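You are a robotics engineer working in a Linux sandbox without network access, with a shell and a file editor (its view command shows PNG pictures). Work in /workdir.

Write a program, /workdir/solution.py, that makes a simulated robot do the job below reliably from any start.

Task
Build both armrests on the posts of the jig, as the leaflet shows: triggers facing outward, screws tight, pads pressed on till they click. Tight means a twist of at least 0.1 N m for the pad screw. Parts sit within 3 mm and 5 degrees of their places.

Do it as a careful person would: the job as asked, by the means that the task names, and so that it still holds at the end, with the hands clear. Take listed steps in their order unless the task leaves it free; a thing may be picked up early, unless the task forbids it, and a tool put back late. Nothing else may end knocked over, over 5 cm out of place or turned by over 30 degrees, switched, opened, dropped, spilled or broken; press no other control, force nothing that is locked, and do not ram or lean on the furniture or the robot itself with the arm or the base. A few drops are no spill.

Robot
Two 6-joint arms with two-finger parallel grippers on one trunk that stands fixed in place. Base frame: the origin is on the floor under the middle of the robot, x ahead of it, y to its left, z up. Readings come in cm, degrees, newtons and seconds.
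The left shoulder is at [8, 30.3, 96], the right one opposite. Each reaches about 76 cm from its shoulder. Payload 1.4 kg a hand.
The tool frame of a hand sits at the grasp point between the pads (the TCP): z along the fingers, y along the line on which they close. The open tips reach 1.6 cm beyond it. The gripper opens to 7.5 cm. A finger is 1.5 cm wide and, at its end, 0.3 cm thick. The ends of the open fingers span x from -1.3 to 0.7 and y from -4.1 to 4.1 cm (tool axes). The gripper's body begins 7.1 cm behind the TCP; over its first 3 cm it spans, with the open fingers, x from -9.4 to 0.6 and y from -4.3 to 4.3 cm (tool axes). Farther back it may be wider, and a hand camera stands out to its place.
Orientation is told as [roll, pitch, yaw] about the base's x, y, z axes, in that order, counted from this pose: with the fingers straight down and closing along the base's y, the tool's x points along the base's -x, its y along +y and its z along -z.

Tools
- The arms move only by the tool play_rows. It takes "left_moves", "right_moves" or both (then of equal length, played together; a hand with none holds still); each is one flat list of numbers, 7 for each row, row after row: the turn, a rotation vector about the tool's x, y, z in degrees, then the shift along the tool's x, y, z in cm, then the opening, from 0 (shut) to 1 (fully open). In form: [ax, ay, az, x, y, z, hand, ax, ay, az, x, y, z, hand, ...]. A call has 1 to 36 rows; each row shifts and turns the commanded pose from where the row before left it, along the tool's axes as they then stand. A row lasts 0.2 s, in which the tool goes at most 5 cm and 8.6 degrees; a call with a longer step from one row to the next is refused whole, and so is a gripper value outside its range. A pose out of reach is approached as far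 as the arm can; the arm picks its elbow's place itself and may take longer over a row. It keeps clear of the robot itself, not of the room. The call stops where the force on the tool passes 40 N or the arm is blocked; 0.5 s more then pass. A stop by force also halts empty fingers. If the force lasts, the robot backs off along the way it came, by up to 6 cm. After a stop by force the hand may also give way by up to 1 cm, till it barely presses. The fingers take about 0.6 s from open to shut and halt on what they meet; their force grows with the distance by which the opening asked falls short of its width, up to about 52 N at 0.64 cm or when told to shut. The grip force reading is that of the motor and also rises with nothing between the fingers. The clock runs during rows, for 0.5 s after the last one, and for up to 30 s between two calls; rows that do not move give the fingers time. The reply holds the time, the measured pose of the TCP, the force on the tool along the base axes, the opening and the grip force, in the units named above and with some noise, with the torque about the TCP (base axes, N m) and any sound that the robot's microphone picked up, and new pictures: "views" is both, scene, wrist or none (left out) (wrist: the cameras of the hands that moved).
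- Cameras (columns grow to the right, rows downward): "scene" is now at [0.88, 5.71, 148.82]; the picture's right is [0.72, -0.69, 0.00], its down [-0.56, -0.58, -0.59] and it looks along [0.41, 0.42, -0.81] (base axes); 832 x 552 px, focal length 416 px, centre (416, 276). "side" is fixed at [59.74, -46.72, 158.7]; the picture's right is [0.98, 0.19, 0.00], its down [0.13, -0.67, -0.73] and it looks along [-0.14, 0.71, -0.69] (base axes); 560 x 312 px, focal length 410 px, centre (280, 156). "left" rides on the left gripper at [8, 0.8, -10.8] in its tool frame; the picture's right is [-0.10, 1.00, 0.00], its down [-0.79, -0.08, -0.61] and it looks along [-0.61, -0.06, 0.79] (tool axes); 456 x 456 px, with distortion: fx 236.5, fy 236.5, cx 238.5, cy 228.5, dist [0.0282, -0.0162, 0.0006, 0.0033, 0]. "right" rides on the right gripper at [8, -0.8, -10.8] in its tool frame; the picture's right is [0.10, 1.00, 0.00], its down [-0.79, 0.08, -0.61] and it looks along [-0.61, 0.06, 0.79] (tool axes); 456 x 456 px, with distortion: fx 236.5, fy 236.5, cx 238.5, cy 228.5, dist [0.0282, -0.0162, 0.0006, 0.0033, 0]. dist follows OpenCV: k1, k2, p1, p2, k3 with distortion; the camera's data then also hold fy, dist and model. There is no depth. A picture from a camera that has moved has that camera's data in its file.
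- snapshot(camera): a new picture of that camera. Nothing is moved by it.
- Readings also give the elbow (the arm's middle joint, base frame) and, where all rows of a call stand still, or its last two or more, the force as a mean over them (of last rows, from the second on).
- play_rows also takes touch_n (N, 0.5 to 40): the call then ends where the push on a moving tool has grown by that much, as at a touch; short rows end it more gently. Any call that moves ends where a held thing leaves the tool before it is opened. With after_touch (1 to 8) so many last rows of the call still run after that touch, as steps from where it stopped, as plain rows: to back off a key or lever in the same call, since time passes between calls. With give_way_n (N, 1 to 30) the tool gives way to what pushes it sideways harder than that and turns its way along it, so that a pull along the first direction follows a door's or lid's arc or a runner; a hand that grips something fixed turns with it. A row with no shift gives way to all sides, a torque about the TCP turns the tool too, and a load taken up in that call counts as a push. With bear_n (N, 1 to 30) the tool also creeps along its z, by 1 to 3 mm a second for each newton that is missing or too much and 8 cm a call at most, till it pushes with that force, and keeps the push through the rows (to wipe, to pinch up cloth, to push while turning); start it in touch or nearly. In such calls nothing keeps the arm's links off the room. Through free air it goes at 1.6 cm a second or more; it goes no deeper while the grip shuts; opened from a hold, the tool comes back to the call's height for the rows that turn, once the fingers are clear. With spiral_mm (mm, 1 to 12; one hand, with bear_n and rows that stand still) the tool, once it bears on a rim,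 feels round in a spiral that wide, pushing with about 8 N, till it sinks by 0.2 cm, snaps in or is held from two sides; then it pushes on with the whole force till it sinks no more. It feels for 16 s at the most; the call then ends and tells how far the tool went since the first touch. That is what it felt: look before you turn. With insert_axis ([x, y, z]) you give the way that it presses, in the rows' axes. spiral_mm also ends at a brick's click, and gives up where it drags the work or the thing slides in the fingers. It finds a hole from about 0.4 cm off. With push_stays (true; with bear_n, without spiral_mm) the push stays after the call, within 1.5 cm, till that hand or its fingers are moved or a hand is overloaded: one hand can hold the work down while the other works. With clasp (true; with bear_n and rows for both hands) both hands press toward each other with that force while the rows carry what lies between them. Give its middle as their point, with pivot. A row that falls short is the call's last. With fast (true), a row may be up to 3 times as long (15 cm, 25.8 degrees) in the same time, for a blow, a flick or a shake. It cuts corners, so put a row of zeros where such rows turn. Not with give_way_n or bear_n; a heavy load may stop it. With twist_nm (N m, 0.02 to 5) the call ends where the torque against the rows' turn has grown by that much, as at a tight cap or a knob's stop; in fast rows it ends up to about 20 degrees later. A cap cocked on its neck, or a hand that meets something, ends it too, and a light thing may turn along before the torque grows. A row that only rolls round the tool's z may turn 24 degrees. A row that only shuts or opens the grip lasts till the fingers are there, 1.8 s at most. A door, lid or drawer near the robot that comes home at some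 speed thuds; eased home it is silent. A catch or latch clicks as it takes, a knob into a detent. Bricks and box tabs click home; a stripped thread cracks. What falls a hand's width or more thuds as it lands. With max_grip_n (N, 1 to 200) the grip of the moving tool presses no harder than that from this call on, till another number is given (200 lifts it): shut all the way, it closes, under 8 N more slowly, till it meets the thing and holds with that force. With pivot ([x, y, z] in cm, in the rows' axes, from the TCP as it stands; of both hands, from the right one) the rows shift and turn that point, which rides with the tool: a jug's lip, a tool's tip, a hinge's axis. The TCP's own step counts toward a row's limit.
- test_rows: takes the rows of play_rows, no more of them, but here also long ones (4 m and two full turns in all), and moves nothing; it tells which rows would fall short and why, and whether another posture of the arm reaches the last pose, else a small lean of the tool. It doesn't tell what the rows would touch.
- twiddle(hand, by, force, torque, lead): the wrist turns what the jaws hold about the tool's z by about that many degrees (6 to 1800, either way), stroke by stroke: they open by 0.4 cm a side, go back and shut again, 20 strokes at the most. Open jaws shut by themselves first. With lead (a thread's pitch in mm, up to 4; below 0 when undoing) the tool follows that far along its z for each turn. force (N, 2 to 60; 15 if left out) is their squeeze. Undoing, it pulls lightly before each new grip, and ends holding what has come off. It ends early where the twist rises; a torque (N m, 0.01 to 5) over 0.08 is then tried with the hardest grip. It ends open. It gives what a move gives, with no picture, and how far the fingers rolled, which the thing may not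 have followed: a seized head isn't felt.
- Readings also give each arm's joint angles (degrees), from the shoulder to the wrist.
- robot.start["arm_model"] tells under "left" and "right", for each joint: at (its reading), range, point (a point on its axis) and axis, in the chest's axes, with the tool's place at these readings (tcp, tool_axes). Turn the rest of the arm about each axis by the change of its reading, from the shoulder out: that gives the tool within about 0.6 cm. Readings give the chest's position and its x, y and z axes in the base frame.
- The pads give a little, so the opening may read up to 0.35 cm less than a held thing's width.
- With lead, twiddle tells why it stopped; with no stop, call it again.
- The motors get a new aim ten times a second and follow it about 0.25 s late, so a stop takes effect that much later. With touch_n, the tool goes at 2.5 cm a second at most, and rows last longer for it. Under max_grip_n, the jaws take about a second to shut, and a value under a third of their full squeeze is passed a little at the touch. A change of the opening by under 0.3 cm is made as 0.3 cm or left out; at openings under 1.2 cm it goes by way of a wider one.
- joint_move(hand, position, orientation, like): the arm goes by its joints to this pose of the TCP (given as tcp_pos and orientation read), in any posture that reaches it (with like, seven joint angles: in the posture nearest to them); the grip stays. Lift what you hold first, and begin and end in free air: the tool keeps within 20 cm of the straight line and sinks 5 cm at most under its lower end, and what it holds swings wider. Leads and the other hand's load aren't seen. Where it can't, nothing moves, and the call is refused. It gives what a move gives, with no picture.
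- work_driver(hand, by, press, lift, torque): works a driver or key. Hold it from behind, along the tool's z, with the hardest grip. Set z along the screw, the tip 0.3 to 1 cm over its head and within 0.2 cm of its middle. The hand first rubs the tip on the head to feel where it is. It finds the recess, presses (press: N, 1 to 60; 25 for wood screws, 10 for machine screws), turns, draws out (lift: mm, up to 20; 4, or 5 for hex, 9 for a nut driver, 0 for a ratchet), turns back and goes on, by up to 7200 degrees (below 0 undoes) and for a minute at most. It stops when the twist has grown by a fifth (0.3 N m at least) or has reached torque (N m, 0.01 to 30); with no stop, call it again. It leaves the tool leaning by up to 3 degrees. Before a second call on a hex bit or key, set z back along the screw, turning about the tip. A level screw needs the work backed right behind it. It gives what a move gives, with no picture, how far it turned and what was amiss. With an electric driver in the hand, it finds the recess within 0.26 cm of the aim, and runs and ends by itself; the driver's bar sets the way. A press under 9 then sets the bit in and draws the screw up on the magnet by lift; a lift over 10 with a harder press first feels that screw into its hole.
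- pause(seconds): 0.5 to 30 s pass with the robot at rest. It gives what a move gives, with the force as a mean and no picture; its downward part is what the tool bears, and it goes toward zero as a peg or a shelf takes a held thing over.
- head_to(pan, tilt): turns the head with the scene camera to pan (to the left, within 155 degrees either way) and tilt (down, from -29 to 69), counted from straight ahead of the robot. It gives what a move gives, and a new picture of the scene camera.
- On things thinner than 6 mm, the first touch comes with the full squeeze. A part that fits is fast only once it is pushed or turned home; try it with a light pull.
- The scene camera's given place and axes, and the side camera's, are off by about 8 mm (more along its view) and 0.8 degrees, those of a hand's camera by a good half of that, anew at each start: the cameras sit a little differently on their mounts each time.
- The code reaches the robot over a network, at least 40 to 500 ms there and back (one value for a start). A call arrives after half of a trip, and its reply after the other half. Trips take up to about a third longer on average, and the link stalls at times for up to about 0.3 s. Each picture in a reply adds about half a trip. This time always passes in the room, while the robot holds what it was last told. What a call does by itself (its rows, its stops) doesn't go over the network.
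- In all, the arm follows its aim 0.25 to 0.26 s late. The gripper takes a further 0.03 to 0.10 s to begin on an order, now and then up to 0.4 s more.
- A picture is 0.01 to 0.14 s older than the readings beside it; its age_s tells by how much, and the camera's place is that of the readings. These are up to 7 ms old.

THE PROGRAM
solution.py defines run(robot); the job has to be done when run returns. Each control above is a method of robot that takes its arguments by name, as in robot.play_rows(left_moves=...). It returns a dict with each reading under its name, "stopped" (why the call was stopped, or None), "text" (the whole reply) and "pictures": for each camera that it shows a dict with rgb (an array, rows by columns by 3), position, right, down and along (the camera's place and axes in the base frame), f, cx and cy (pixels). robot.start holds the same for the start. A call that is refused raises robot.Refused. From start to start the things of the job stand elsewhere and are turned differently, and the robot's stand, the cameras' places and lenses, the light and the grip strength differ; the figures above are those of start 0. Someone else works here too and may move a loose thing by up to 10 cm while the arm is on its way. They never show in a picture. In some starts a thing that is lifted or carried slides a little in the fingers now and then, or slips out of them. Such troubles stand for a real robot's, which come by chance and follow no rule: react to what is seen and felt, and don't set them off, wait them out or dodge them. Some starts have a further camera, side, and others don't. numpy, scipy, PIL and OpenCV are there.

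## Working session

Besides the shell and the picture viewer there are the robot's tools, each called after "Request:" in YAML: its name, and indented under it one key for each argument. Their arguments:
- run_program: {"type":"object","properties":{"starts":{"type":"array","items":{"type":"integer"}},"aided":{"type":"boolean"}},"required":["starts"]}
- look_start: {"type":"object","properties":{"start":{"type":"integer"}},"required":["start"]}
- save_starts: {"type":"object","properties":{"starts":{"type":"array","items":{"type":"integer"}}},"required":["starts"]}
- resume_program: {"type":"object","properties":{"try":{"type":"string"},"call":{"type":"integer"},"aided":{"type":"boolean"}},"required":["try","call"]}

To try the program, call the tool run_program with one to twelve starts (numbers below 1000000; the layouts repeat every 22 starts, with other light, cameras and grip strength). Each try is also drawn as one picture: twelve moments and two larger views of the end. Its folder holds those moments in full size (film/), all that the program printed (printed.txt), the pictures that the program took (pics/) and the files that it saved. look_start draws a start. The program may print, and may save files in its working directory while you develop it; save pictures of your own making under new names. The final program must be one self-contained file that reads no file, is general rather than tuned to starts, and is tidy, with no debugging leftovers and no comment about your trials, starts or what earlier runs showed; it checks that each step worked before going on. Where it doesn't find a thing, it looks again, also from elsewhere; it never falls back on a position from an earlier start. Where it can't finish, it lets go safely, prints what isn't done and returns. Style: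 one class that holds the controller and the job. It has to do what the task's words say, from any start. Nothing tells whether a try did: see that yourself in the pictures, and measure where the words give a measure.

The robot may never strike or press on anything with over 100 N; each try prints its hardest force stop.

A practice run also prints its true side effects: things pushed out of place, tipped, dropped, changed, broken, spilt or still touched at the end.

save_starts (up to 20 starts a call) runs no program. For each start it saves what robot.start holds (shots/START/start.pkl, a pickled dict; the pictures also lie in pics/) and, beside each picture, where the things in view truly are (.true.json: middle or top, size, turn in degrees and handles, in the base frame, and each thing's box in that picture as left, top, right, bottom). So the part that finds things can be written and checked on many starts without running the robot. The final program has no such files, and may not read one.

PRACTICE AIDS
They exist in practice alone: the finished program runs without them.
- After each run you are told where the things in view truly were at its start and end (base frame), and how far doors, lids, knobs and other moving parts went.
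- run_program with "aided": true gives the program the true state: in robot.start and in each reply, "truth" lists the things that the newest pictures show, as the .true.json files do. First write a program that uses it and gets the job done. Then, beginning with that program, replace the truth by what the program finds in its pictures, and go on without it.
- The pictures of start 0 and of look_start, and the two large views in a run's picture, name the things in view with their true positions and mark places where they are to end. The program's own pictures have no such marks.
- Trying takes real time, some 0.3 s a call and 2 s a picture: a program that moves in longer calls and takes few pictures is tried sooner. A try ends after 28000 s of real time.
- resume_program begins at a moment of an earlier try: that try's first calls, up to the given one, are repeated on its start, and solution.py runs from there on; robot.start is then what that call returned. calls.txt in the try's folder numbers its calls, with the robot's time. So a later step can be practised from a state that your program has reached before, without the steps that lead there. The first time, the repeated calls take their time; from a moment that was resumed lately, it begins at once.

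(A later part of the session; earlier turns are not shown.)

```bash
cd /workdir && cat t_h2.py t_s.py t_q.py t_v.py mo.py sm.py devb.py full.py; ls runs | tail -15; ls runs/073_start81 | head -20
```

```text
from light import *
import re
rows=[]
for r in runs('073'):
    N=notes(r);L=light(r)
    for j,(n,l) in enumerate(N):
        if l.startswith('hoisted'):
            pre=[x for x in N[:j] if x[1].split()[0] in('probed','rubbed','probe')][-1]
            k=pre[0];h=[h for h in SIDES if L[n][3][h]['held']=='screw'][0]
            T=[forward(Record(side=SIDES[h],base=L[i][3][h]['base']),L[i][3][h]['q']) for i in (k,n,n+1)]
            ins=[x[1] for x in N[j:j+14] if x[1].startswith('INSERTED')]
            m=next(x[0] for x in N[j:] if x[1].startswith('INSERTED'))
            tips=apply(T[1],FINGERTIPS)
            S=[t for i in (m-1,m) for t in L[i][2].get('truth',[]) if t['name']=='pad screw' and t['centre'][2]>85]
            S0=[t for i in range(n-12,n) if L[i][2].get('pictures') for t in L[i][2].get('truth',[]) if t['name']=='pad screw' and t['centre'][2]>86.4]
            s=min(S,key=lambda t:norm(np.array(t['centre'][:2])-S0[-1]['centre'][:2])) if S and S0 else None
            rows.append((float(N[j+1][1].split()[-1][:-1]),r[-2:],n,h[0],l,N[j+1][1],'moved',fmt(apply(T[1],FINGERTIPS)-apply(T[0],FINGERTIPS)),'tilt %.0f'%np.degrees(np.arccos(-T[1][2,2])),ins[0][15:],s and (s['centre'][2],s['tilt'])))
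rows.sort(key=first,reverse=True)
for x in rows: print(*x[1:])
# t_s.py run kind : history of true places of a kind
from light import *
r=sys.argv[1].replace('_','_start');name=[k for k,v in KIND.items() if v==sys.argv[2]][0]
L=light(r);known=[];ev=[]
for i,(c,k,d,s) in enumerate(L):
    if d.get('pictures'):
        for t in d.get('truth',[]):
            if t['name']==name and all(norm(np.array(t['centre'])-p)>.45 for p in known):
                known.append(np.array(t['centre']))
                if not any(v['held']==sys.argv[2] for v in s.values()): ev.append((i,'at %s y%s t%s'%(t['centre'],t.get('yaw'),t.get('tilt'))))
for n,l in notes(r):
    w=l.split()
    if w[0] in('TROUBLE','tipped') or w[0] in('MOVE','RAKE','GATHER','INSERTED') and w[1]==sys.argv[2]: ev.append((n,l[:110]))
for e in sorted(ev,key=first): print(*e)
from light import *
r=sys.argv[1].replace('_','_start');L=light(r)
for i in range(int(sys.argv[3]),int(sys.argv[4])):
    c,k,d,s=L[i];h=sys.argv[2];a=s[h]
    arm=Record(side=SIDES[h],base=a['base']);T=forward(arm,a['q'])
    rows=np.reshape(k.get(h+'_moves',[]),(-1,7))
    print(i,c[:4],len(rows),'open %.2f w %.2f'%(rows[-1,6]*7.5 if len(rows) else -1,a['width']),'F',d.get(h+'_wrist_force'),'tips',np.round(apply(T,FINGERTIPS),2),'z',fmt(T[:3,2]),'y',fmt(T[:3,1]),'x',fmt(T[:3,0]),'t=%.1f'%d.get('time_s',0),d.get('stopped') or '',[l for l in d['text'].split('\n') if 'heard' in l])
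# t_v.py run call... : tile the pictures of these calls
import sys,pickle,cv2,numpy as np
from vis0 import tile
from devb import readlog
L=readlog(sys.argv[1].replace('_','_start'))
ims=[];lab=[]
for i in map(int,sys.argv[3:]):
    for k,p in L[i][2].get('pictures',{}).items():
        im=(255*(np.array(p['rgb'])[...,::-1]/255.)**.75).astype(np.uint8);ims.append(cv2.resize(im,(int(im.shape[1]*456/im.shape[0]),456))[:,:456] if im.shape[0]!=456 else im);lab.append('%d %s'%(i,k))
tile(ims,int(sys.argv[2]),labels=lab)
import sys,glob,cv2
from vis0 import tile
# mo.py cols size run:call ...
F=[f for a in sys.argv[3:] for f in sorted(glob.glob('runs/%s/o%03d_*.jpg'%(a.split(':')[0].replace('_','_start'),int(a.split(':')[1]))))]
tile([cv2.resize(cv2.imread(f),(int(sys.argv[2]),)*2,interpolation=cv2.INTER_AREA) for f in F],int(sys.argv[1]),labels=[f.split('/')[1][9:]+' '+f.split('/')[-1][1:-4] for f in F])
import shutil;shutil.copy('v/a.png','v/b.png')
import sys,glob,re
# compact summary of runs
for d in sorted(sum((glob.glob('runs/%s'%a) or glob.glob('runs/%s_*'%a) for a in sys.argv[1:]),[]),key=lambda d:(d[:8],int(d.split('start')[-1]))):
    out=[];L=open(d+'/notes.txt').read().split('\n');m0=0;dips=0
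    for k,l in enumerate(L):
        w=l.split()
        if len(w)<2 or not w[0].isdigit(): continue
        n=w[0]
        if w[1]=='MOVE':
            m0=int(n);dips=0;arm='L' if ' left ' in l else 'R'
            if ' None ' in l: out.append('%s>%s'%(w[2][:2],'~'*(' True ' in l)))
        elif w[1] in('probed','bit','pad'): dips+=1
        elif w[1]=='INSERTED':
            sh,a,b=[float(x) for x in re.findall(r'-?[\d.]+',l.split(w[2])[1])[:3]]
            odd=sh<(0.5 if w[2]=='screw' else 0.75) or a>dict(screw=.2,pad=.2).get(w[2],.11)
            out.append('%s%s%d/%d%s'%(w[2][:2],arm,dips,int(n)-m0,'(@%s %.2f %.2f %.2f)'%(n,sh,a,b) if odd else ''));dips=0
        elif w[1]=='TIGHT': out.append('T%d'%dips);dips=0
        elif w[1]=='rubbed': out.append('r')
        elif w[1]=='GATHER': out.append('G')
        elif w[1]=='RAKE': out.append('RAKE@'+n)
        elif w[1]=='NARROW': out.append('N@'+n)
        elif w[1]=='tipped': out.append('tip@'+n)
        elif w[1]=='TROUBLE': out.append('\n   !!%s %s\n  '%(n,' '.join(w[2:])[:90]))
        elif w[1]=='!!' and w[3]!='None' : out.append('stop@%s(%s)'%(n,' '.join(w[3:])[15:70]))
        elif w[1]=='!!' and 'click' not in l: out.append('%s@%s'%(w[-1].strip("']"),n))
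        elif w[1]=='CHECKPOINT' and w[2]=='inventory': out.append('inv%s'%n)
        elif w[1]=='FAILED': out.append('\n   FAILED@%s %s'%(n,' / '.join(x.strip() for x in L[k+1:] if x.strip() and not x[0].isdigit() and '^' not in x and '~' not in x)[-260:]))
        elif w[1] in('HALTED','DONE','GAVEUP'): out.append(w[1])
        elif w[1]=='END': out.append('@'+' '.join([n]+w[2:]))
    print(d[5:].replace('_start','_')+':',*out)
import pickle,sys,glob,os,traceback,time
SRC=''.join(open(f).read() for f in sorted(glob.glob('/workdir/src/*.py')))
open('/tmp/SRC.py','w').write(SRC)
exec(compile(SRC,'/tmp/SRC.py','exec'))
np.set_printoptions(precision=2,suppress=True,linewidth=220)
KIND={'arm column':'column','height trigger':'trigger','trigger spring':'spring','pad plate':'plate','pad screw':'screw','arm pad':'pad','electric cross screwdriver':'driver'}
def overlay(view,items,others=None,box=None,sc=2,gam=.75):
    rgb=np.clip(view.rgb,0,255)
    if box is None: box=(0,0,rgb.shape[1],rgb.shape[0])
    x0,y0,x1,y1=box
    im=cv2.warpAffine(rgb,np.array([[sc,0,-x0*sc],[0,sc,-y0*sc]],float),(int((x1-x0)*sc),int((y1-y0)*sc)),flags=cv2.INTER_CUBIC)
    im=(255*(np.clip(im[...,::-1],0,255)/255.)**gam).astype(np.uint8).copy()
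    for it in items:
        p,n,uv,_=outline_points(view,it,items if others is None else others)
        for u,nn in zip((uv-[x0,y0])*sc,n): cv2.circle(im,tuple(int(x) for x in np.round(u*16)),10,(255,255,0),-1,cv2.LINE_AA,4)
    return im
def around(view,p,half): 
    u=project(view,np.array(p,float));return (u[0]-half,u[1]-half,u[0]+half,u[1]+half)
def fmt(a):
    if isinstance(a,np.ndarray): return '['+' '.join('%.2f'%x if abs(x)<10 else '%.0f'%x for x in a.ravel())+']'
    return '%.2f'%a if isinstance(a,(float,np.floating)) else str(a)
def readlog(run,only=None):
    L=[]
    with open('runs/%s/log.pkl'%run,'rb') as f:
        while f.peek(1):
            e=pickle.load(f);L+=e if isinstance(e,list) else [e]
    return L
import json
class Halt(Exception): pass
class R0: start={}
class Dev(ArmrestBuilder):
    troubles=0
    def __init__(s,robot,state=None):
        s.log=[('start',{},dict(robot.start),{})];s.marks=[];s.out=open('notes.txt','w',buffering=1);s.t0=time.time()
        if state is None: s.n=0;super().__init__(robot)
        else: vars(s).update(pickle.load(open(state,'rb')));s.sounds=[];s.robot=robot;s.reply=robot.start;s.log*=s.n+1;[vars(a).setdefault('lens',make_view(pickle.load(open('/workdir/shots/14/start.pkl','rb'))['pictures'][a.name],None,[])) for a in s.arms.values()];[vars(a).setdefault('friction',np.ones(6)) for a in s.arms.values()];[vars(p).setdefault('driven',{}) for p in s.posts];vars(s).setdefault('last_seen',np.zeros(3));vars(s).setdefault('mislaid',set());vars(s).setdefault('vain_looks',[]);vars(s).setdefault('fallen',None)
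    def checkpoint(s,tag):
        if s.counted and not os.path.exists('state_inventory.pkl') and tag!='inventory': s.checkpoint('inventory')
        if not os.path.exists('state_setup.pkl') and tag!='setup': s.checkpoint('setup')
        s.when=s.reply['time_s'];s.truths(tag)
        pickle.dump({k:v for k,v in vars(s).items() if k not in('robot','log','marks','out','t0','reply','troubles')},open('state_%s.pkl'%tag,'wb'));s.note('CHECKPOINT',tag,'t=%.0f real=%.0f'%(s.reply['time_s'],time.time()-s.t0))
    def note(s,*a,pictures=()):
        print(s.n,*map(fmt,a),file=s.out);s.troubles+=a[0]=='TROUBLE'
        for k,(v,items) in enumerate(pictures):
            it=[i for i in items if i.kind not in('jig','finger')][-1] if any(i.kind not in('jig','finger') for i in items) else items[0]
            c=apply(world(it),PARTS[it.kind].marks[0] if it.kind in PARTS else [0,0,0]);half=dict(pad=170,plate=130,column=130,driver=90,trigger=70).get(it.kind,48)
            cv2.imwrite('o%03d_%s_%d.jpg'%(s.n,a[0].split()[0],k),overlay(v,items,box=around(v,c,half),sc=230/half,gam=.7),[1,92])
    def call(s,control,**k):
        if s.robot is not R0:
            lim=json.load(open('/workdir/dev.json'))
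            if time.time()-s.t0>lim['real'] or s.troubles>lim['troubles']: raise Halt('dev limit')
        d=super().call(control,**k);s.n+=1
        s.flush()
        s.log.append((control,k,dict(d),{h:dict(q=s.joints(a),aim=a.aim.copy(),read=a.read.copy(),slack=a.slack.copy(),width=a.width,mount=a.mount,held=a.held and a.held.kind,grip=a.grip,base=a.base,offset=a.offset) for h,a in s.arms.items()}))
        if d.get('truth') and d.get('pictures'): s.seen_truth={(t['name'],tuple(t['centre'])):t for t in d['truth'] if t['name'] in KIND}
        extra=[l for l in d['text'].split('\n') if 'sound' in l.lower() or 'click' in l.lower() or 'heard' in l.lower()]
        if d.get('stopped') or extra: s.note('!! stopped',d.get('stopped'),extra)
        return d
    def play(s,arm,aims,**k):
        d=super().play(arm,aims,**k);s.log[-1][3][arm.name]['aim']=arm.aim.copy();return d
    def truths(s,tag):
        T=[t for t in getattr(s,'seen_truth',{}).values()]
        s.note('  truth',' '.join('%s(%.1f %.1f %.1f y%s t%s)'%(KIND[t['name']][:3],*t['centre'],t.get('yaw') and int(t['yaw']),t.get('tilt')) for t in T if t['centre'][2]>79.5 and KIND[t['name']]!='driver' or t.get('tilt',0)>4 and KIND[t['name']]!='screw'))
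    def mark(s,*tag): s.marks.append((len(s.log)-1,*tag))
    def flush(s):
        if hasattr(s.robot,'play_rows'):
            with open('log.pkl','ab') as f:
                for e in s.log: pickle.dump(e,f)
            s.log=[]
    def save(s): s.flush();s.note('END t=%.0f real=%.0f cpu=%.0f'%(s.reply['time_s'],time.time()-s.t0,time.process_time()))
    def tell(s,kind,near,cam='scene'):
        d=s.call('snapshot',camera=cam)
        T=[t for t in d.get('truth',[]) if KIND.get(t['name'])==kind and norm(np.array(t['centre'][:2])-near[:2])<9]
        s.note('TRUTH',kind,[(t['centre'],t.get('yaw'),t.get('tilt'),{k:v for k,v in t.items() if k not in('name','centre','size','yaw','tilt','foot_top_z')}) for t in T]);return T
from devb import *
import json
def experiment(D):
    def far(): return max(D.loose('pad'),key=lambda t:t.pose[0,3])
    def stroke(tag,local,turn,length,force,steep):
        v,t=D.look_at(far());arm=D.arms['left']
        end=np.sign(from_shoulder(apply(t.pose,[0,-10,0]))-from_shoulder(apply(t.pose,[0,10,0])))
        spot=apply(t.pose,np.multiply(local,[end,end,1]));way=length*(t.pose@rot(Z,turn))[:3,0]*end
        things=D.things;D.things=[x for x in things if x is not t or local[2]<2]
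        found=[D.poke(arm,t,spot,way) for _ in range(8)];D.things=things
        found=[f for f in found if f[0]>0.03]
        if not found: D.note('XT',tag,'no pose');return
        tool=min(found,key=lambda f:steep*f[1][2,2])[1];push=(FINGER_ENDS,[0,0,-force])
        D.note('XRAKE',tag,apply(tool,FINGER_ENDS),way,inverse(arm,tool))
        D.jaws(arm,0,20);D.travel(arm,shift(z=3)@tool);D.line(arm,shift(z=.8)@tool)
        D.settle(arm,shift(z=.6)@tool,FINGER_ENDS,-.3,.3,.15,4);D.line(arm,tool,learn=0,push=push)
        D.note('XAT',np.round(apply(D.tool(arm),FINGER_ENDS)-spot,2),D.reply['left_wrist_force']);D.tell('pad',np.array([76,14]),'left')
        for k in (1,2,3):
            D.line(arm,shift(*way*k/3)@tool,step=.4,learn=0,push=push)
            D.note('XAT',np.round(apply(D.tool(arm),FINGER_ENDS)-spot,2),D.reply['left_wrist_force']);D.tell('pad',np.array([76,14]),'left')
        D.line(arm,shift(*way+[0,0,4])@tool,learn=0);t.distance=np.inf
    for a in (('top3',[-.8,8.3,2.72],0,4,3,1),('top8',[-.8,8.3,2.72],0,4,8,1),('top2',[0,8.3,2.72],0,3,1.5,-1),('low',[-2.2,11,.1],-45,7,1.5,1),('low2',[-2.6,10.6,.1],-35,7,1.5,1)):
        try: D.free_hands();stroke(*a)
        except Trouble as e: D.note('XT',e)
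def run(robot):
    state=None
    if robot.start['time_s']>1:
        state=json.load(open('/workdir/resume.json'))
        if isinstance(state,list): state=min(state,key=lambda f:abs(pickle.load(open(f,'rb')).get('when',0)-robot.start['time_s']))
    D=Dev(robot,state)
    try:
        if json.load(open('/workdir/dev.json')).get('exp') and any(t['name']=='arm pad' and t['centre'][0]>78 for t in robot.start.get('truth',[])):
            if not state: D.set_up();D.survey();D.locate('pad',2);D.checkpoint('pads')
            experiment(D)
        else: D.build()
        D.note('DONE' if not D.to_do() else 'GAVEUP')
    except Halt: D.note('HALTED')
    except Exception: D.note('FAILED',traceback.format_exc()[-700:])
    finally: D.save()
070_start88
071_start72
072_start72
073_start77
073_start78
073_start79
073_start80
073_start81
073_start82
073_start83
073_start84
073_start85
073_start87
073_start92
073_start94
calls.txt
film
film.png
light.pkl
log.pkl
notes.txt
o048_clutter_0.jpg
o050_clutter_0.jpg
o055_pre-grasp_0.jpg
o074_pre-grasp_0.jpg
o083_measured_0.jpg
o083_measured_1.jpg
o090_measured_0.jpg
o090_measured_1.jpg
o1000_measured_0.jpg
o1000_measured_1.jpg
o1003_measured_0.jpg
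o1003_measured_1.jpg
o1010_measured_0.jpg
o1010_measured_1.jpg
```

```bash
cd /workdir && python3 t_h2.py; awk '$1>=535 && $1<=562' runs/073_start81/notes.txt | grep -v settle | cut -c1-220
```

```text
83 532 r hoisted 0.02 down [0.11 0.08 1.74] moved [0.15 0.14 1.12] tilt 60 0.38 [0.18 0.73] (86.5, 67)
82 543 l hoisted 0.09 down [0.00 -0.18 1.37] moved [0.08 -0.04 0.61] tilt 41 0.25 [0.23 0.80] (86.5, 66)
80 425 r hoisted 0.19 down [0.07 -0.16 1.32] moved [0.13 0.10 0.52] tilt 48 0.49 [0.06 0.91] (86.6, 78)
94 529 r hoisted 0.06 down [-0.19 0.05 1.32] moved [0.06 0.03 0.71] tilt 45 0.72 [0.09 0.68] (86.3, 0)
78 565 r hoisted 0.18 down [-0.01 0.02 1.23] moved [0.07 0.01 0.41] tilt 42 0.76 [0.30 0.77] (86.3, 0)
78 526 r hoisted 0.09 down [-0.13 -0.03 1.21] moved [-0.05 -0.01 0.58] tilt 42 0.82 [0.19 0.73] (86.3, 0)
77 461 r hoisted 0.05 down [0.05 0.03 1.17] moved [0.06 -0.08 0.31] tilt 50 0.76 [0.14 0.68] (86.3, 0)
85 673 r hoisted 0.09 down [-0.05 -0.04 1.16] moved [-0.00 0.06 0.38] tilt 46 0.74 [0.13 0.81] (86.3, 0)
79 514 l hoisted 0.19 down [-0.06 -0.01 1.14] moved [-0.01 0.00 0.42] tilt 42 0.72 [0.08 0.63] (86.3, 0)
85 707 r hoisted 0.04 down [0.02 0.04 1.07] moved [-0.01 -0.09 0.44] tilt 55 0.69 [0.20 0.63] (86.3, 0)
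87 558 l hoisted 0.07 down [-0.01 0.10 1.01] moved [0.00 -0.01 0.30] tilt 41 0.75 [0.08 0.67] (86.3, 0)
82 512 l hoisted -0.04 down [0.03 -0.13 0.98] moved [-0.13 0.04 0.20] tilt 41 0.64 [0.14 0.59] (86.3, 0)
84 540 l hoisted 0.13 down [-0.01 0.02 0.95] moved [0.04 0.01 0.08] tilt 42 0.75 [0.17 0.81] (86.3, 0)
77 614 r hoisted 0.15 down [0.03 -0.04 0.94] moved [-0.03 -0.03 0.08] tilt 41 0.80 [0.15 0.70] (86.3, 0)
92 688 r hoisted -0.01 down [-0.04 -0.02 0.94] moved [0.00 0.00 0.34] tilt 51 0.75 [0.15 0.67] (86.3, 0)
79 561 l hoisted 0.04 down [0.02 -0.04 0.91] moved [-0.02 0.02 0.24] tilt 41 0.71 [0.20 0.67] (86.3, 0)
83 430 r hoisted 0.20 down [0.01 -0.13 0.91] moved [-0.00 0.01 0.03] tilt 51 0.58 [0.09 0.84] (86.3, 0)
85 530 r hoisted 0.18 down [0.05 -0.13 0.89] moved [-0.01 -0.01 0.07] tilt 48 0.68 [0.08 0.68] (86.3, 0)
83 573 r hoisted 0.30 down [-0.04 0.02 0.88] moved [0.00 0.00 0.00] tilt 46 0.67 [0.08 0.80] (86.5, 65)
80 392 l hoisted 0.25 down [0.02 0.04 0.87] moved [0.00 0.00 0.00] tilt 41 0.64 [0.03 0.64] (86.6, 78)
92 568 l hoisted 0.33 down [0.04 0.05 0.87] moved [0.00 0.00 0.00] tilt 45 0.78 [0.08 0.69] (86.3, 0)
81 511 r hoisted 0.38 down [0.07 -0.04 0.86] moved [0.00 0.00 0.00] tilt 49 0.70 [0.18 0.94] (86.3, 0)
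83 490 r hoisted 0.27 down [-0.02 -0.04 0.86] moved [0.00 0.00 0.00] tilt 48 0.76 [0.12 0.72] (86.3, 0)
84 591 l hoisted 0.28 down [-0.27 -0.11 0.86] moved [0.00 0.00 0.00] tilt 42 0.81 [0.09 0.81] (86.3, 0)
92 605 l hoisted 0.03 down [-0.06 0.01 0.86] moved [0.04 -0.02 0.23] tilt 42 0.82 [0.16 0.76] (86.3, 0)
87 519 l hoisted 0.36 down [-0.10 0.11 0.85] moved [0.00 0.00 0.00] tilt 41 0.71 [0.23 0.89] (86.5, 65)
87 671 l hoisted 0.29 down [-0.04 -0.23 0.85] moved [0.00 0.00 0.00] tilt 54 0.64 [0.22 0.68] (86.3, 0)
92 637 l hoisted 0.43 down [0.17 -0.16 0.85] moved [0.00 0.00 0.00] tilt 66 0.81 [0.21 0.70] (86.3, 0)
81 556 r hoisted 0.36 down [0.05 -0.13 0.84] moved [0.00 0.00 0.00] tilt 43 0.43 [0.22 1.02] (86.5, 60)
84 677 l hoisted 0.32 down [0.05 0.10 0.84] moved [0.00 0.00 0.00] tilt 40 0.70 [0.19 0.79] (86.3, 0)
94 487 l hoisted 0.31 down [0.01 0.00 0.84] moved [0.00 0.00 0.00] tilt 41 0.65 [0.16 0.78] (86.3, 0)
84 646 l hoisted 0.22 down [-0.18 -0.02 0.83] moved [0.00 0.00 0.00] tilt 40 0.74 [0.14 0.76] (86.3, 0)
80 358 r hoisted 0.22 down [0.03 -0.09 0.80] moved [-0.01 0.01 0.01] tilt 59 0.85 [0.08 0.72] (86.3, 0)
82 467 r hoisted 0.22 down [0.05 -0.10 0.80] moved [0.01 -0.03 0.02] tilt 43 0.86 [0.08 0.64] (86.3, 0)
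78 435 r hoisted 0.12 down [0.09 -0.11 0.79] moved [0.01 -0.08 0.09] tilt 71 0.85 [0.04 0.73] (86.3, 0)
79 418 l hoisted 0.20 down [0.04 0.10 0.78] moved [-0.02 0.00 0.04] tilt 57 0.84 [0.03 0.62] (86.3, 0)
77 556 l hoisted 0.28 down [0.00 0.03 0.77] moved [0.00 0.00 0.00] tilt 42 0 [0.00 0.68] (86.3, 0)
81 598 r hoisted 0.12 down [0.03 -0.11 0.77] moved [0.11 0.06 0.16] tilt 42 0.73 [0.12 0.75] (86.5, 60)
78 403 l hoisted 0.27 down [-0.00 0.18 0.75] moved [0.00 0.00 0.00] tilt 68 0.75 [0.10 0.79] (86.3, 0)
94 393 r hoisted 0.19 down [-0.10 -0.15 0.73] moved [0.02 0.00 0.02] tilt 66 0.71 [0.39 0.76] (86.3, 0)
82 390 r hoisted 0.14 down [0.08 -0.06 0.72] moved [0.03 -0.07 0.09] tilt 45 0.72 [0.17 0.73] (86.3, 0)
85 564 l hoisted 0.07 down [-0.01 -0.06 0.72] moved [-0.06 -0.00 0.07] tilt 47 0.79 [0.18 0.72] (86.3, 0)
87 629 l hoisted 0.18 down [0.03 -0.07 0.72] moved [0.00 0.05 0.07] tilt 41 0.69 [0.02 0.66] (86.3, 0)
77 493 l hoisted 0.08 down [0.04 0.06 0.68] moved [-0.06 0.05 -0.02] tilt 50 0 [0.00 0.68] (86.3, 0)
94 356 l hoisted 0.23 down [0.06 0.07 0.68] moved [0.00 0.00 0.00] tilt 42 0.71 [0.07 0.74] (86.3, 0)
81 473 l hoisted 0.10 down [0.01 0.11 0.66] moved [-0.09 -0.03 -0.02] tilt 40 0.72 [0.13 0.77] (86.3, 0)
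79 476 r hoisted -0.01 down [0.01 -0.03 0.65] moved [-0.02 -0.03 0.07] tilt 48 0.72 [0.13 0.62] (86.3, 0)
536 measured [20 0.90 5.00 1.00 29 0.66 16 1.00] [-0.18 0.01 0.05 -0.02 1.01 0.08] [0.03 -0.16 0.06 -0.02 0.08 0.22] [0.04 0.09 -0.09 0.05 -0.09 -0.07] [0.88 0.99 0.82 0.89 0.92 0.88 0.00 0.90]
543 measured [20 0.85 10 0.70 32 0.72 16 1.00] [0.04 0.01 -0.02 -1.07 -0.21 0.06] [0.02 0.18 0.01 -0.05 0.05 -0.17] [-0.02 0.02 0.00 0.01 0.02 0.02] [0.89 0.99 0.85 0.89 0.89 1.00 0.00 0.91]
543 hover [-0.38 0.36 1.99] [-0.72 -2.01 1.07]
546 measured [20 0.90 6.00 0.67 29 0.72 16 0.81] [-0.13 0.02 0.03 0.48 1.15 0.16] [0.02 0.02 -0.01 -0.10 -0.05 0.05] [0.04 0.00 -0.01 -0.01 -0.06 -0.07] [0.87 0.98 0.83 0.91 0.89 0.80 0.00 0.91]
546 hover [-0.04 -0.25 1.76] [1.05 0.38 -0.79]
552 measured [20 0.90 4.00 1.00 29 0.66 16 1.00] [-0.18 0.02 0.05 0.86 2.14 0.12] [-0.03 -0.01 -0.00 -0.05 -0.00 -0.12] [-0.04 -0.03 -0.00 0.01 0.01 0.03] [0.88 0.99 0.78 0.91 0.91 0.86 0.00 0.90]
552 hover [0.05 -0.03 1.88] [0.20 0.64 0.42]
555 measured [20 0.85 5.00 0.80 29 0.66 16 1.00] [-0.17 0.02 0.05 0.52 1.84 0.13] [0.06 -0.02 -0.00 0.07 0.11 -0.02] [-0.02 0.02 0.00 0.04 0.01 0.06] [0.87 0.98 0.86 0.92 0.93 0.83 0.00 0.92]
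555 hover [-0.05 0.04 1.92] [-0.01 0.19 1.06]
556   probe 1.08 1.07 0 [-0.07 0.02] 0.78
556 probed [0.05 -0.13 0.84] [0.02 -0.10]
556 hoisted 0.36
556 down [0.05 -0.13 0.84]
560 inspected [20 0.40 10 0.50] [-0.22 -0.06 0.34 0.38 -1.53 0.16] [0.86 0.91 0.91 0.87 0.86 0.00 0.91]
560 INSERTED screw 0.43 [0.22 1.02]
560 inspected [20 0.35 10 0.80] [-0.10 -0.00 0.17 -1.21 -1.85 0.20] [0.86 0.91 0.91 0.87 0.86 0.00 0.91]
560 INSERTED screw 0.50 [0.21 1.01]
560   truth col(55.6 -10.1 81.7 y-90 t0) tri(55.5 -11.4 85.1 y-90 t0) spr(55.6 4.1 85.8 y-7 t0) pla(55.7 4.1 86.4 y-89 t0) col(55.6 4.0 81.7 y91 t0) tri(55.6 5.4 85.1 y91 t0) spr(55.5 -10.1 85.8 y-16 t0) pla(55.5 -10.1 8
560 CHECKPOINT 0560 t=1670 real=1668
562 stock [27 -12] [('scr', 26, -11, 0.68)]
562 MOVE screw [26 -11] right 3.18 (1, 3.6) False [63 54 96 58 113 -38] [31 46 71 28 65 -31]
```

```bash
cd /workdir && python3 t_v.py 073_81 3 555 560 && python3 mo.py 4 340 073_81:555 073_81:560 073_87:518 073_87:523 && python3 t_v.py 073_81 3 555 560; python3 t_q.py 073_81 right 554 561; awk '$1>=510 && $1<=524' runs/073_start87/notes.txt | grep -v settle | cut -c1-200; python3 t_q.py 073_87 left 515 523
```

```text
554 snap 0 open -1.00 w 0.96 F None tips [ 50.56 -11.14  88.26] z [0.69 0.12 -0.72] y [-0.18 0.98 -0.01] x [-0.70 -0.13 -0.70] t=0.0  []
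555 snap 0 open -1.00 w 0.96 F None tips [ 50.56 -11.14  88.26] z [0.69 0.12 -0.72] y [-0.18 0.98 -0.01] x [-0.70 -0.13 -0.70] t=0.0  []
556 play 6 open 0.00 w 0.96 F [-3.0, -2.0, 0.9] tips [ 50.38 -11.25  87.15] z [0.67 0.11 -0.73] y [-0.18 0.98 -0.02] x [-0.72 -0.14 -0.68] t=1665.1  []
557 play 3 open 1.46 w 1.44 F [-1.0, -1.3, -0.5] tips [ 50.38 -11.25  87.15] z [0.67 0.11 -0.73] y [-0.18 0.98 -0.02] x [-0.72 -0.14 -0.68] t=1666.5  []
558 play 13 open 1.46 w 1.44 F [-2.4, -0.1, -1.5] tips [ 50.25 -11.32  90.2 ] z [0.66 0.10 -0.74] y [-0.18 0.98 -0.02] x [-0.73 -0.14 -0.67] t=1669.8  []
559 snap 0 open -1.00 w 1.44 F None tips [ 50.25 -11.32  90.2 ] z [0.66 0.10 -0.74] y [-0.18 0.98 -0.02] x [-0.73 -0.14 -0.67] t=0.0  []
560 snap 0 open -1.00 w 1.44 F None tips [ 50.25 -11.32  90.2 ] z [0.66 0.10 -0.74] y [-0.18 0.98 -0.02] x [-0.73 -0.14 -0.67] t=0.0  []
514 measured [20 0.80 9.00 0.78 5.00 0.80 51 0.43] [-0.11 0.06 -0.01 2.90 -0.22 0.46] [0.08 0.17 0.11 0.25 0.19 0.04] [0.02 0.10 0.10 -0.01 -0.13 0.29] [0.96 1.00 0.87 0.83 0.87 0.87 0.89 0.76]
518 measured [20 0.90 8.00 0.62 17 0.47 54 0.52] [-0.07 0.05 -0.02 2.76 0.53 0.36] [-0.01 -0.05 0.00 0.09 0.01 -0.10] [0.01 -0.02 -0.01 0.09 0.02 0.04] [0.94 0.99 0.88 0.88 0.91 0.91 0.92 0.96]
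518 hover [-0.06 -0.09 1.97] [-0.13 0.48 0.34]
519   probe 1.13 1.12 0 [-0.08 0.06] 1.02
519 probed [-0.10 0.11 0.85] [0.00 0.07]
519 hoisted 0.36
519 down [-0.10 0.11 0.85]
523 inspected [19 0.79 9.00 0.56] [-0.17 -0.00 0.20 -5.05 2.53 0.06] [0.92 0.89 0.55 0.87 0.82 0.93 0.69]
523 INSERTED screw 0.71 [0.23 0.89]
523   truth col(55.6 10.0 81.7 y-90 t0) tri(55.6 25.3 85.1 y90 t0) spr(55.6 24.0 85.8 y103 t0) pla(55.6 23.9 86.4 y-93 t0) col(55.6 24.0 81.7 y90 t0) tri(55.6 8.7 85.1 y-90 t0) spr(55.6 10.1 85.8 y-10
523 CHECKPOINT 0523 t=1832 real=1651
515 play 8 open 0.00 w 0.96 F [1.4, -0.2, 0.9] tips [59.77 26.37 89.17] z [0.68 -0.04 -0.73] y [0.00 1.00 -0.05] x [-0.73 -0.03 -0.68] t=1819.9  []
516 play 8 open 0.00 w 0.96 F [0.6, 0.3, 0.2] tips [59.82 26.51 88.27] z [0.67 -0.03 -0.74] y [-0.01 1.00 -0.05] x [-0.74 -0.04 -0.67] t=1822.5  []
517 snap 0 open -1.00 w 0.96 F None tips [59.82 26.51 88.27] z [0.67 -0.03 -0.74] y [-0.01 1.00 -0.05] x [-0.74 -0.04 -0.67] t=0.0  []
518 snap 0 open -1.00 w 0.96 F None tips [59.82 26.51 88.27] z [0.67 -0.03 -0.74] y [-0.01 1.00 -0.05] x [-0.74 -0.04 -0.67] t=0.0  []
519 play 6 open 0.00 w 0.96 F [0.1, 0.4, -1.2] tips [59.67 26.41 87.16] z [0.66 -0.03 -0.75] y [-0.01 1.00 -0.05] x [-0.75 -0.04 -0.65] t=1826.9  []
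520 play 3 open 1.46 w 1.47 F [-0.4, 0.4, -0.5] tips [59.68 26.46 87.17] z [0.66 -0.03 -0.75] y [-0.01 1.00 -0.04] x [-0.75 -0.04 -0.66] t=1828.5  []
521 play 13 open 1.46 w 1.47 F [-2.0, -0.4, -0.7] tips [59.63 26.46 90.57] z [0.66 -0.03 -0.75] y [-0.01 1.00 -0.05] x [-0.76 -0.04 -0.65] t=1832.0  []
522 snap 0 open -1.00 w 1.47 F None tips [59.63 26.46 90.57] z [0.66 -0.03 -0.75] y [-0.01 1.00 -0.05] x [-0.76 -0.04 -0.65] t=0.0  []
```

View /workdir/v/a.png

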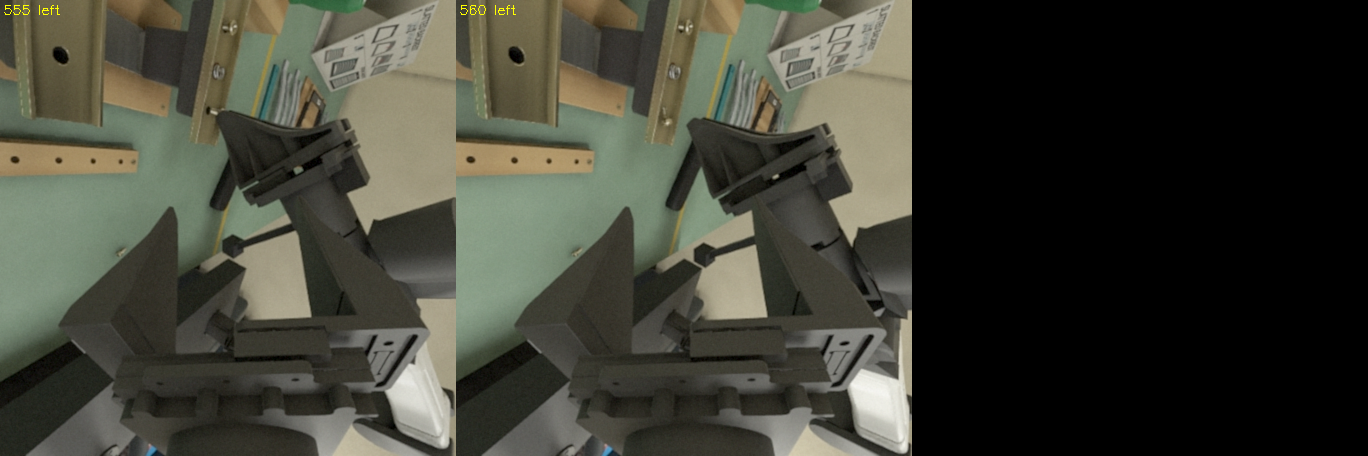

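View /workdir/v/b.png

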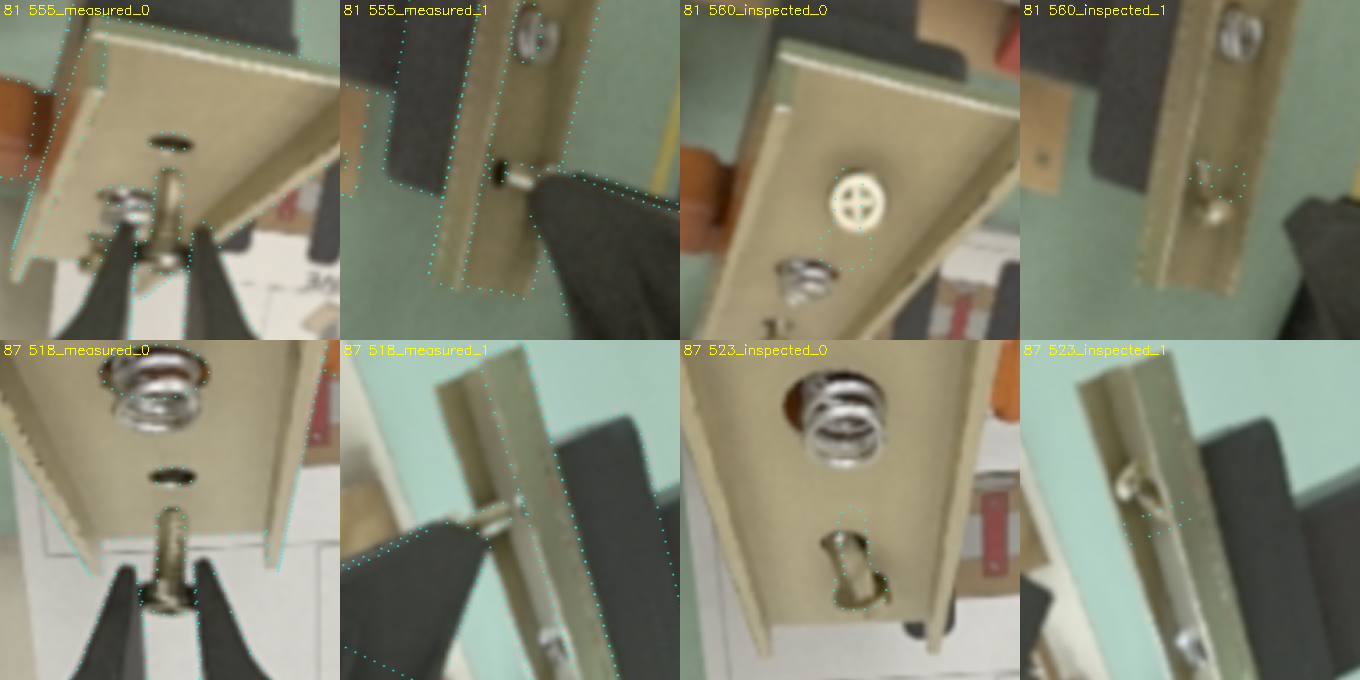

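```bash
cd /workdir && cat rel_exp.py rel.json; echo; cat replay.py; cat light.py; cat off2.py; ls runs/073_start81/state_0[45]* runs/073_start87/state_0[45]*
```

```text
from devb import *
import json
def run(robot):
    c=json.load(open('/workdir/rel.json'))
    D=Dev(robot,'/workdir/runs/%s/%s'%(c['run'],c['state']))
    L=pickle.load(open('/workdir/runs/%s/light.pkl'%c['run'],'rb'))
    for h,arm in D.arms.items():
        s=L[c['call']][3][h]
        arm.aim,arm.read,arm.slack,arm.base,arm.grip,arm.width=s['aim'],s['read'],s['slack'],s['base'],s['grip'],s['width']
        arm.opening=0 if s['held'] else 7.5;arm.load=np.zeros(6)
    D.take_readings(robot.start);arm=D.arms[c['arm']]
    def show(tag,r=None):
        d=D.call('snapshot',camera=c['arm']);d2=D.call('snapshot',camera=D.other(arm).name)
        T={(t['name'],tuple(t['centre'])):t for t in d.get('truth',[])+d2.get('truth',[]) if t['name'] in KIND and norm(np.array(t['centre'][:2])-D.tool(arm)[:2,3])<9}
        print(tag,'tips',fmt(apply(D.tool(arm),FINGERTIPS)),'w',arm.width,D.sounds,[(KIND[t['name']][:3],t['centre'],t.get('yaw'),t.get('tilt')) for t in T.values()])
    show('start')
    exec(c['code'])
    show('end');D.save()
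{"run":"070_start72","state":"state_0599.pkl","call":641,"arm":"left","code":"arm.held=None;D.hoist(arm,FINGERTIPS,0.2);show('hoisted');D.jaws(arm,arm.width+0.5)"}

from off2 import *
from multiprocessing import Pool
import re,copy
NAME={'screw':'pad screw','spring':'trigger spring'}
def seqs(run,kind):
    N=open(run+'/notes.txt').read().split('\n');out=[];cur=None;ck=None
    for l in N:
        m=re.match(r'\d+ CHECKPOINT (\d+)',l)
        if m: ck=m[1]
        m=re.match(r'(\d+) MOVE (\w+) \[.*?\] (\w+) \S+ (None|\((-?1), (.*?)\))',l)
        if m:
            cur=None
            if m[2]==kind and m[4]!='None': cur=dict(run=run,ck=ck,arm=m[3],side=int(m[5]),hole=float(m[6]) if kind=='screw' else 0,M=[],i=int(m[1]));out.append(cur)
        if cur is None: continue
        if 'INSERTED' in l or 'TROUBLE' in l: cur=None;continue
        if ' gripped' in l: cur['g']=int(l.split()[0])
        if ' measured' in l: cur['M'].append(int(l.split()[0]))
    return [c for c in out if c['M']]
def one(a):
    run,kind,variants=a;L=None;out=[]
    for c in seqs(run,kind):
        L=L or pickle.load(open(run+'/log.pkl','rb'));res={}
        for v,conf in variants.items():
            D=load('%s/state_%s.pkl'%(run,c['ck']));D.note=lambda *a,**k:None;arm=D.arms[c['arm']]
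            t=body(kind,np.eye(4));t.loose=True;D.things=[x for x in D.things if not x.loose]+[t];arm.held=t;arm.first_grip=arm.grip=L[c['g']+1][3][arm.name]['grip']
            host=[p for p in D.posts if p.side==c['side']][0].parts['column'];E=[];keep={k:getattr(devb,k) for k in conf if k.isupper()}
            vars(devb).update({k:conf[k] for k in keep})
            for i in c['M'][:14]:
                restore(D,L,i,[i-1,i])
                if len(D.reply['pictures'])<2: continue
                if conf.get('first'): arm.grip=arm.first_grip
                D.measure(arm,host)
                T=L[i][2].get('truth',[])+L[i-1][2].get('truth',[]);here=arm.held.pose[:3,3]
                S=[t for t in T if t['name']==NAME[kind] and t['centre'][2]>86.3 and norm(np.array(t['centre'][:2])-here[:2])<3];C=[t for t in T if t['name']=='arm column' and t['centre'][2]>81]
                if not S or not C: continue
                s=max(S,key=lambda t:t['centre'][2]);cc=min(C,key=lambda c:norm(np.array(c['centre'][:2])-s['centre'][:2]))
                d=apply(rot(Z,-cc['yaw']),np.array(s['centre'])-cc['centre'])+[0,0,4.2]
                E.append(apply(inv(host.pose)@arm.held.pose,[0,0,-.48 if kind=='screw' else .95])-d)
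            vars(devb).update(keep);res[v]=np.array(E)
        out.append((run[5:].replace('_start','_'),c['i'],res))
    return out
def go(kind,variants,pat='060'):
    A=sum(Pool(4).map(one,[(r,kind,variants) for r in sorted(glob.glob('runs/%s*'%pat))],1),[]);A=[a for a in A if all(len(e) for e in a[2].values())]
    for v in variants:
        m=np.array([np.sqrt((norm(a[2][v][:,:2])**2).mean()) for a in A]);z=np.array([a[2][v][:,2].mean() for a in A])
        print(kind,v,len(m),'mean %.3f med %.3f'%(m.mean(),np.median(m)),'z %.2f+-%.2f'%(z.mean(),z.std()),'worst',[(A[k][0],A[k][1],round(float(m[k]),2)) for k in np.argsort(-m)[:5]])
    return A
if __name__=='__main__':
    V={'last':{},'first':{'first':1},'first_tight':{'first':1,'AXIAL_GRIP_DOUBT':[.1,.05,.07,1.5,2,1.5]}}
    go('screw',V);go('spring',V)
from devb import *
def light(run):
    f='runs/%s/light.pkl'%run
    if not os.path.exists(f):
        L=readlog(run)
        pickle.dump([(c,k,{a:(list(b) if a=='pictures' else b) for a,b in d.items() if a!='arm_model'},s) for c,k,d,s in L],open(f,'wb'))
    return pickle.load(open(f,'rb'))
def runs(*tags): return [d.split('/')[1] for t in tags for d in sorted(glob.glob('runs/%s_*'%t)) if os.path.exists(d+'/log.pkl')]
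def notes(run): return [(int(l.split()[0]),l.split(None,1)[1].strip()) for l in open('runs/%s/notes.txt'%run) if l[:1].isdigit() and ' ' in l.strip()]
from dv import *
import devb
class R: start={}
def load(state): return Dev(R,state)
def restore(D,L,i,cams):
    """put D into the state at log index i, with pictures from neighbouring snapshots"""
    for h,a in D.arms.items():
        s=L[i][3][h];a.read=s['read'];a.slack=s['slack'];a.base=s['base'];a.width=s['width'];a.offset=s['offset']
    D.reply={'pictures':{k:v for j in cams for k,v in L[j][2]['pictures'].items()}}
def pairs(L): return [i for i in range(1,len(L)-1) if L[i][0]==L[i+1][0]=='snapshot' and L[i-1][0]!='snapshot']
def view_at(D,L,i):
    restore(D,L,i,[i]);n=[k for k in L[i][2]['pictures'] if k in('left','right')][0]
    return D.views(D.arms[n])[0]
def loadrun(run,state):
    f=sorted(glob.glob('runs/%s/state_%s*.pkl'%(run,state)))[0];D=load(f);D.out=sys.stdout
    return D,readlog(run)
runs/073_start81/state_0403.pkl
runs/073_start81/state_0418.pkl
runs/073_start81/state_0437.pkl
runs/073_start81/state_0477.pkl
runs/073_start81/state_0515.pkl
runs/073_start81/state_0560.pkl
runs/073_start87/state_0424.pkl
runs/073_start87/state_0461.pkl
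runs/073_start87/state_0477.pkl
runs/073_start87/state_0491.pkl
runs/073_start87/state_0523.pkl
runs/073_start87/state_0562.pkl
```

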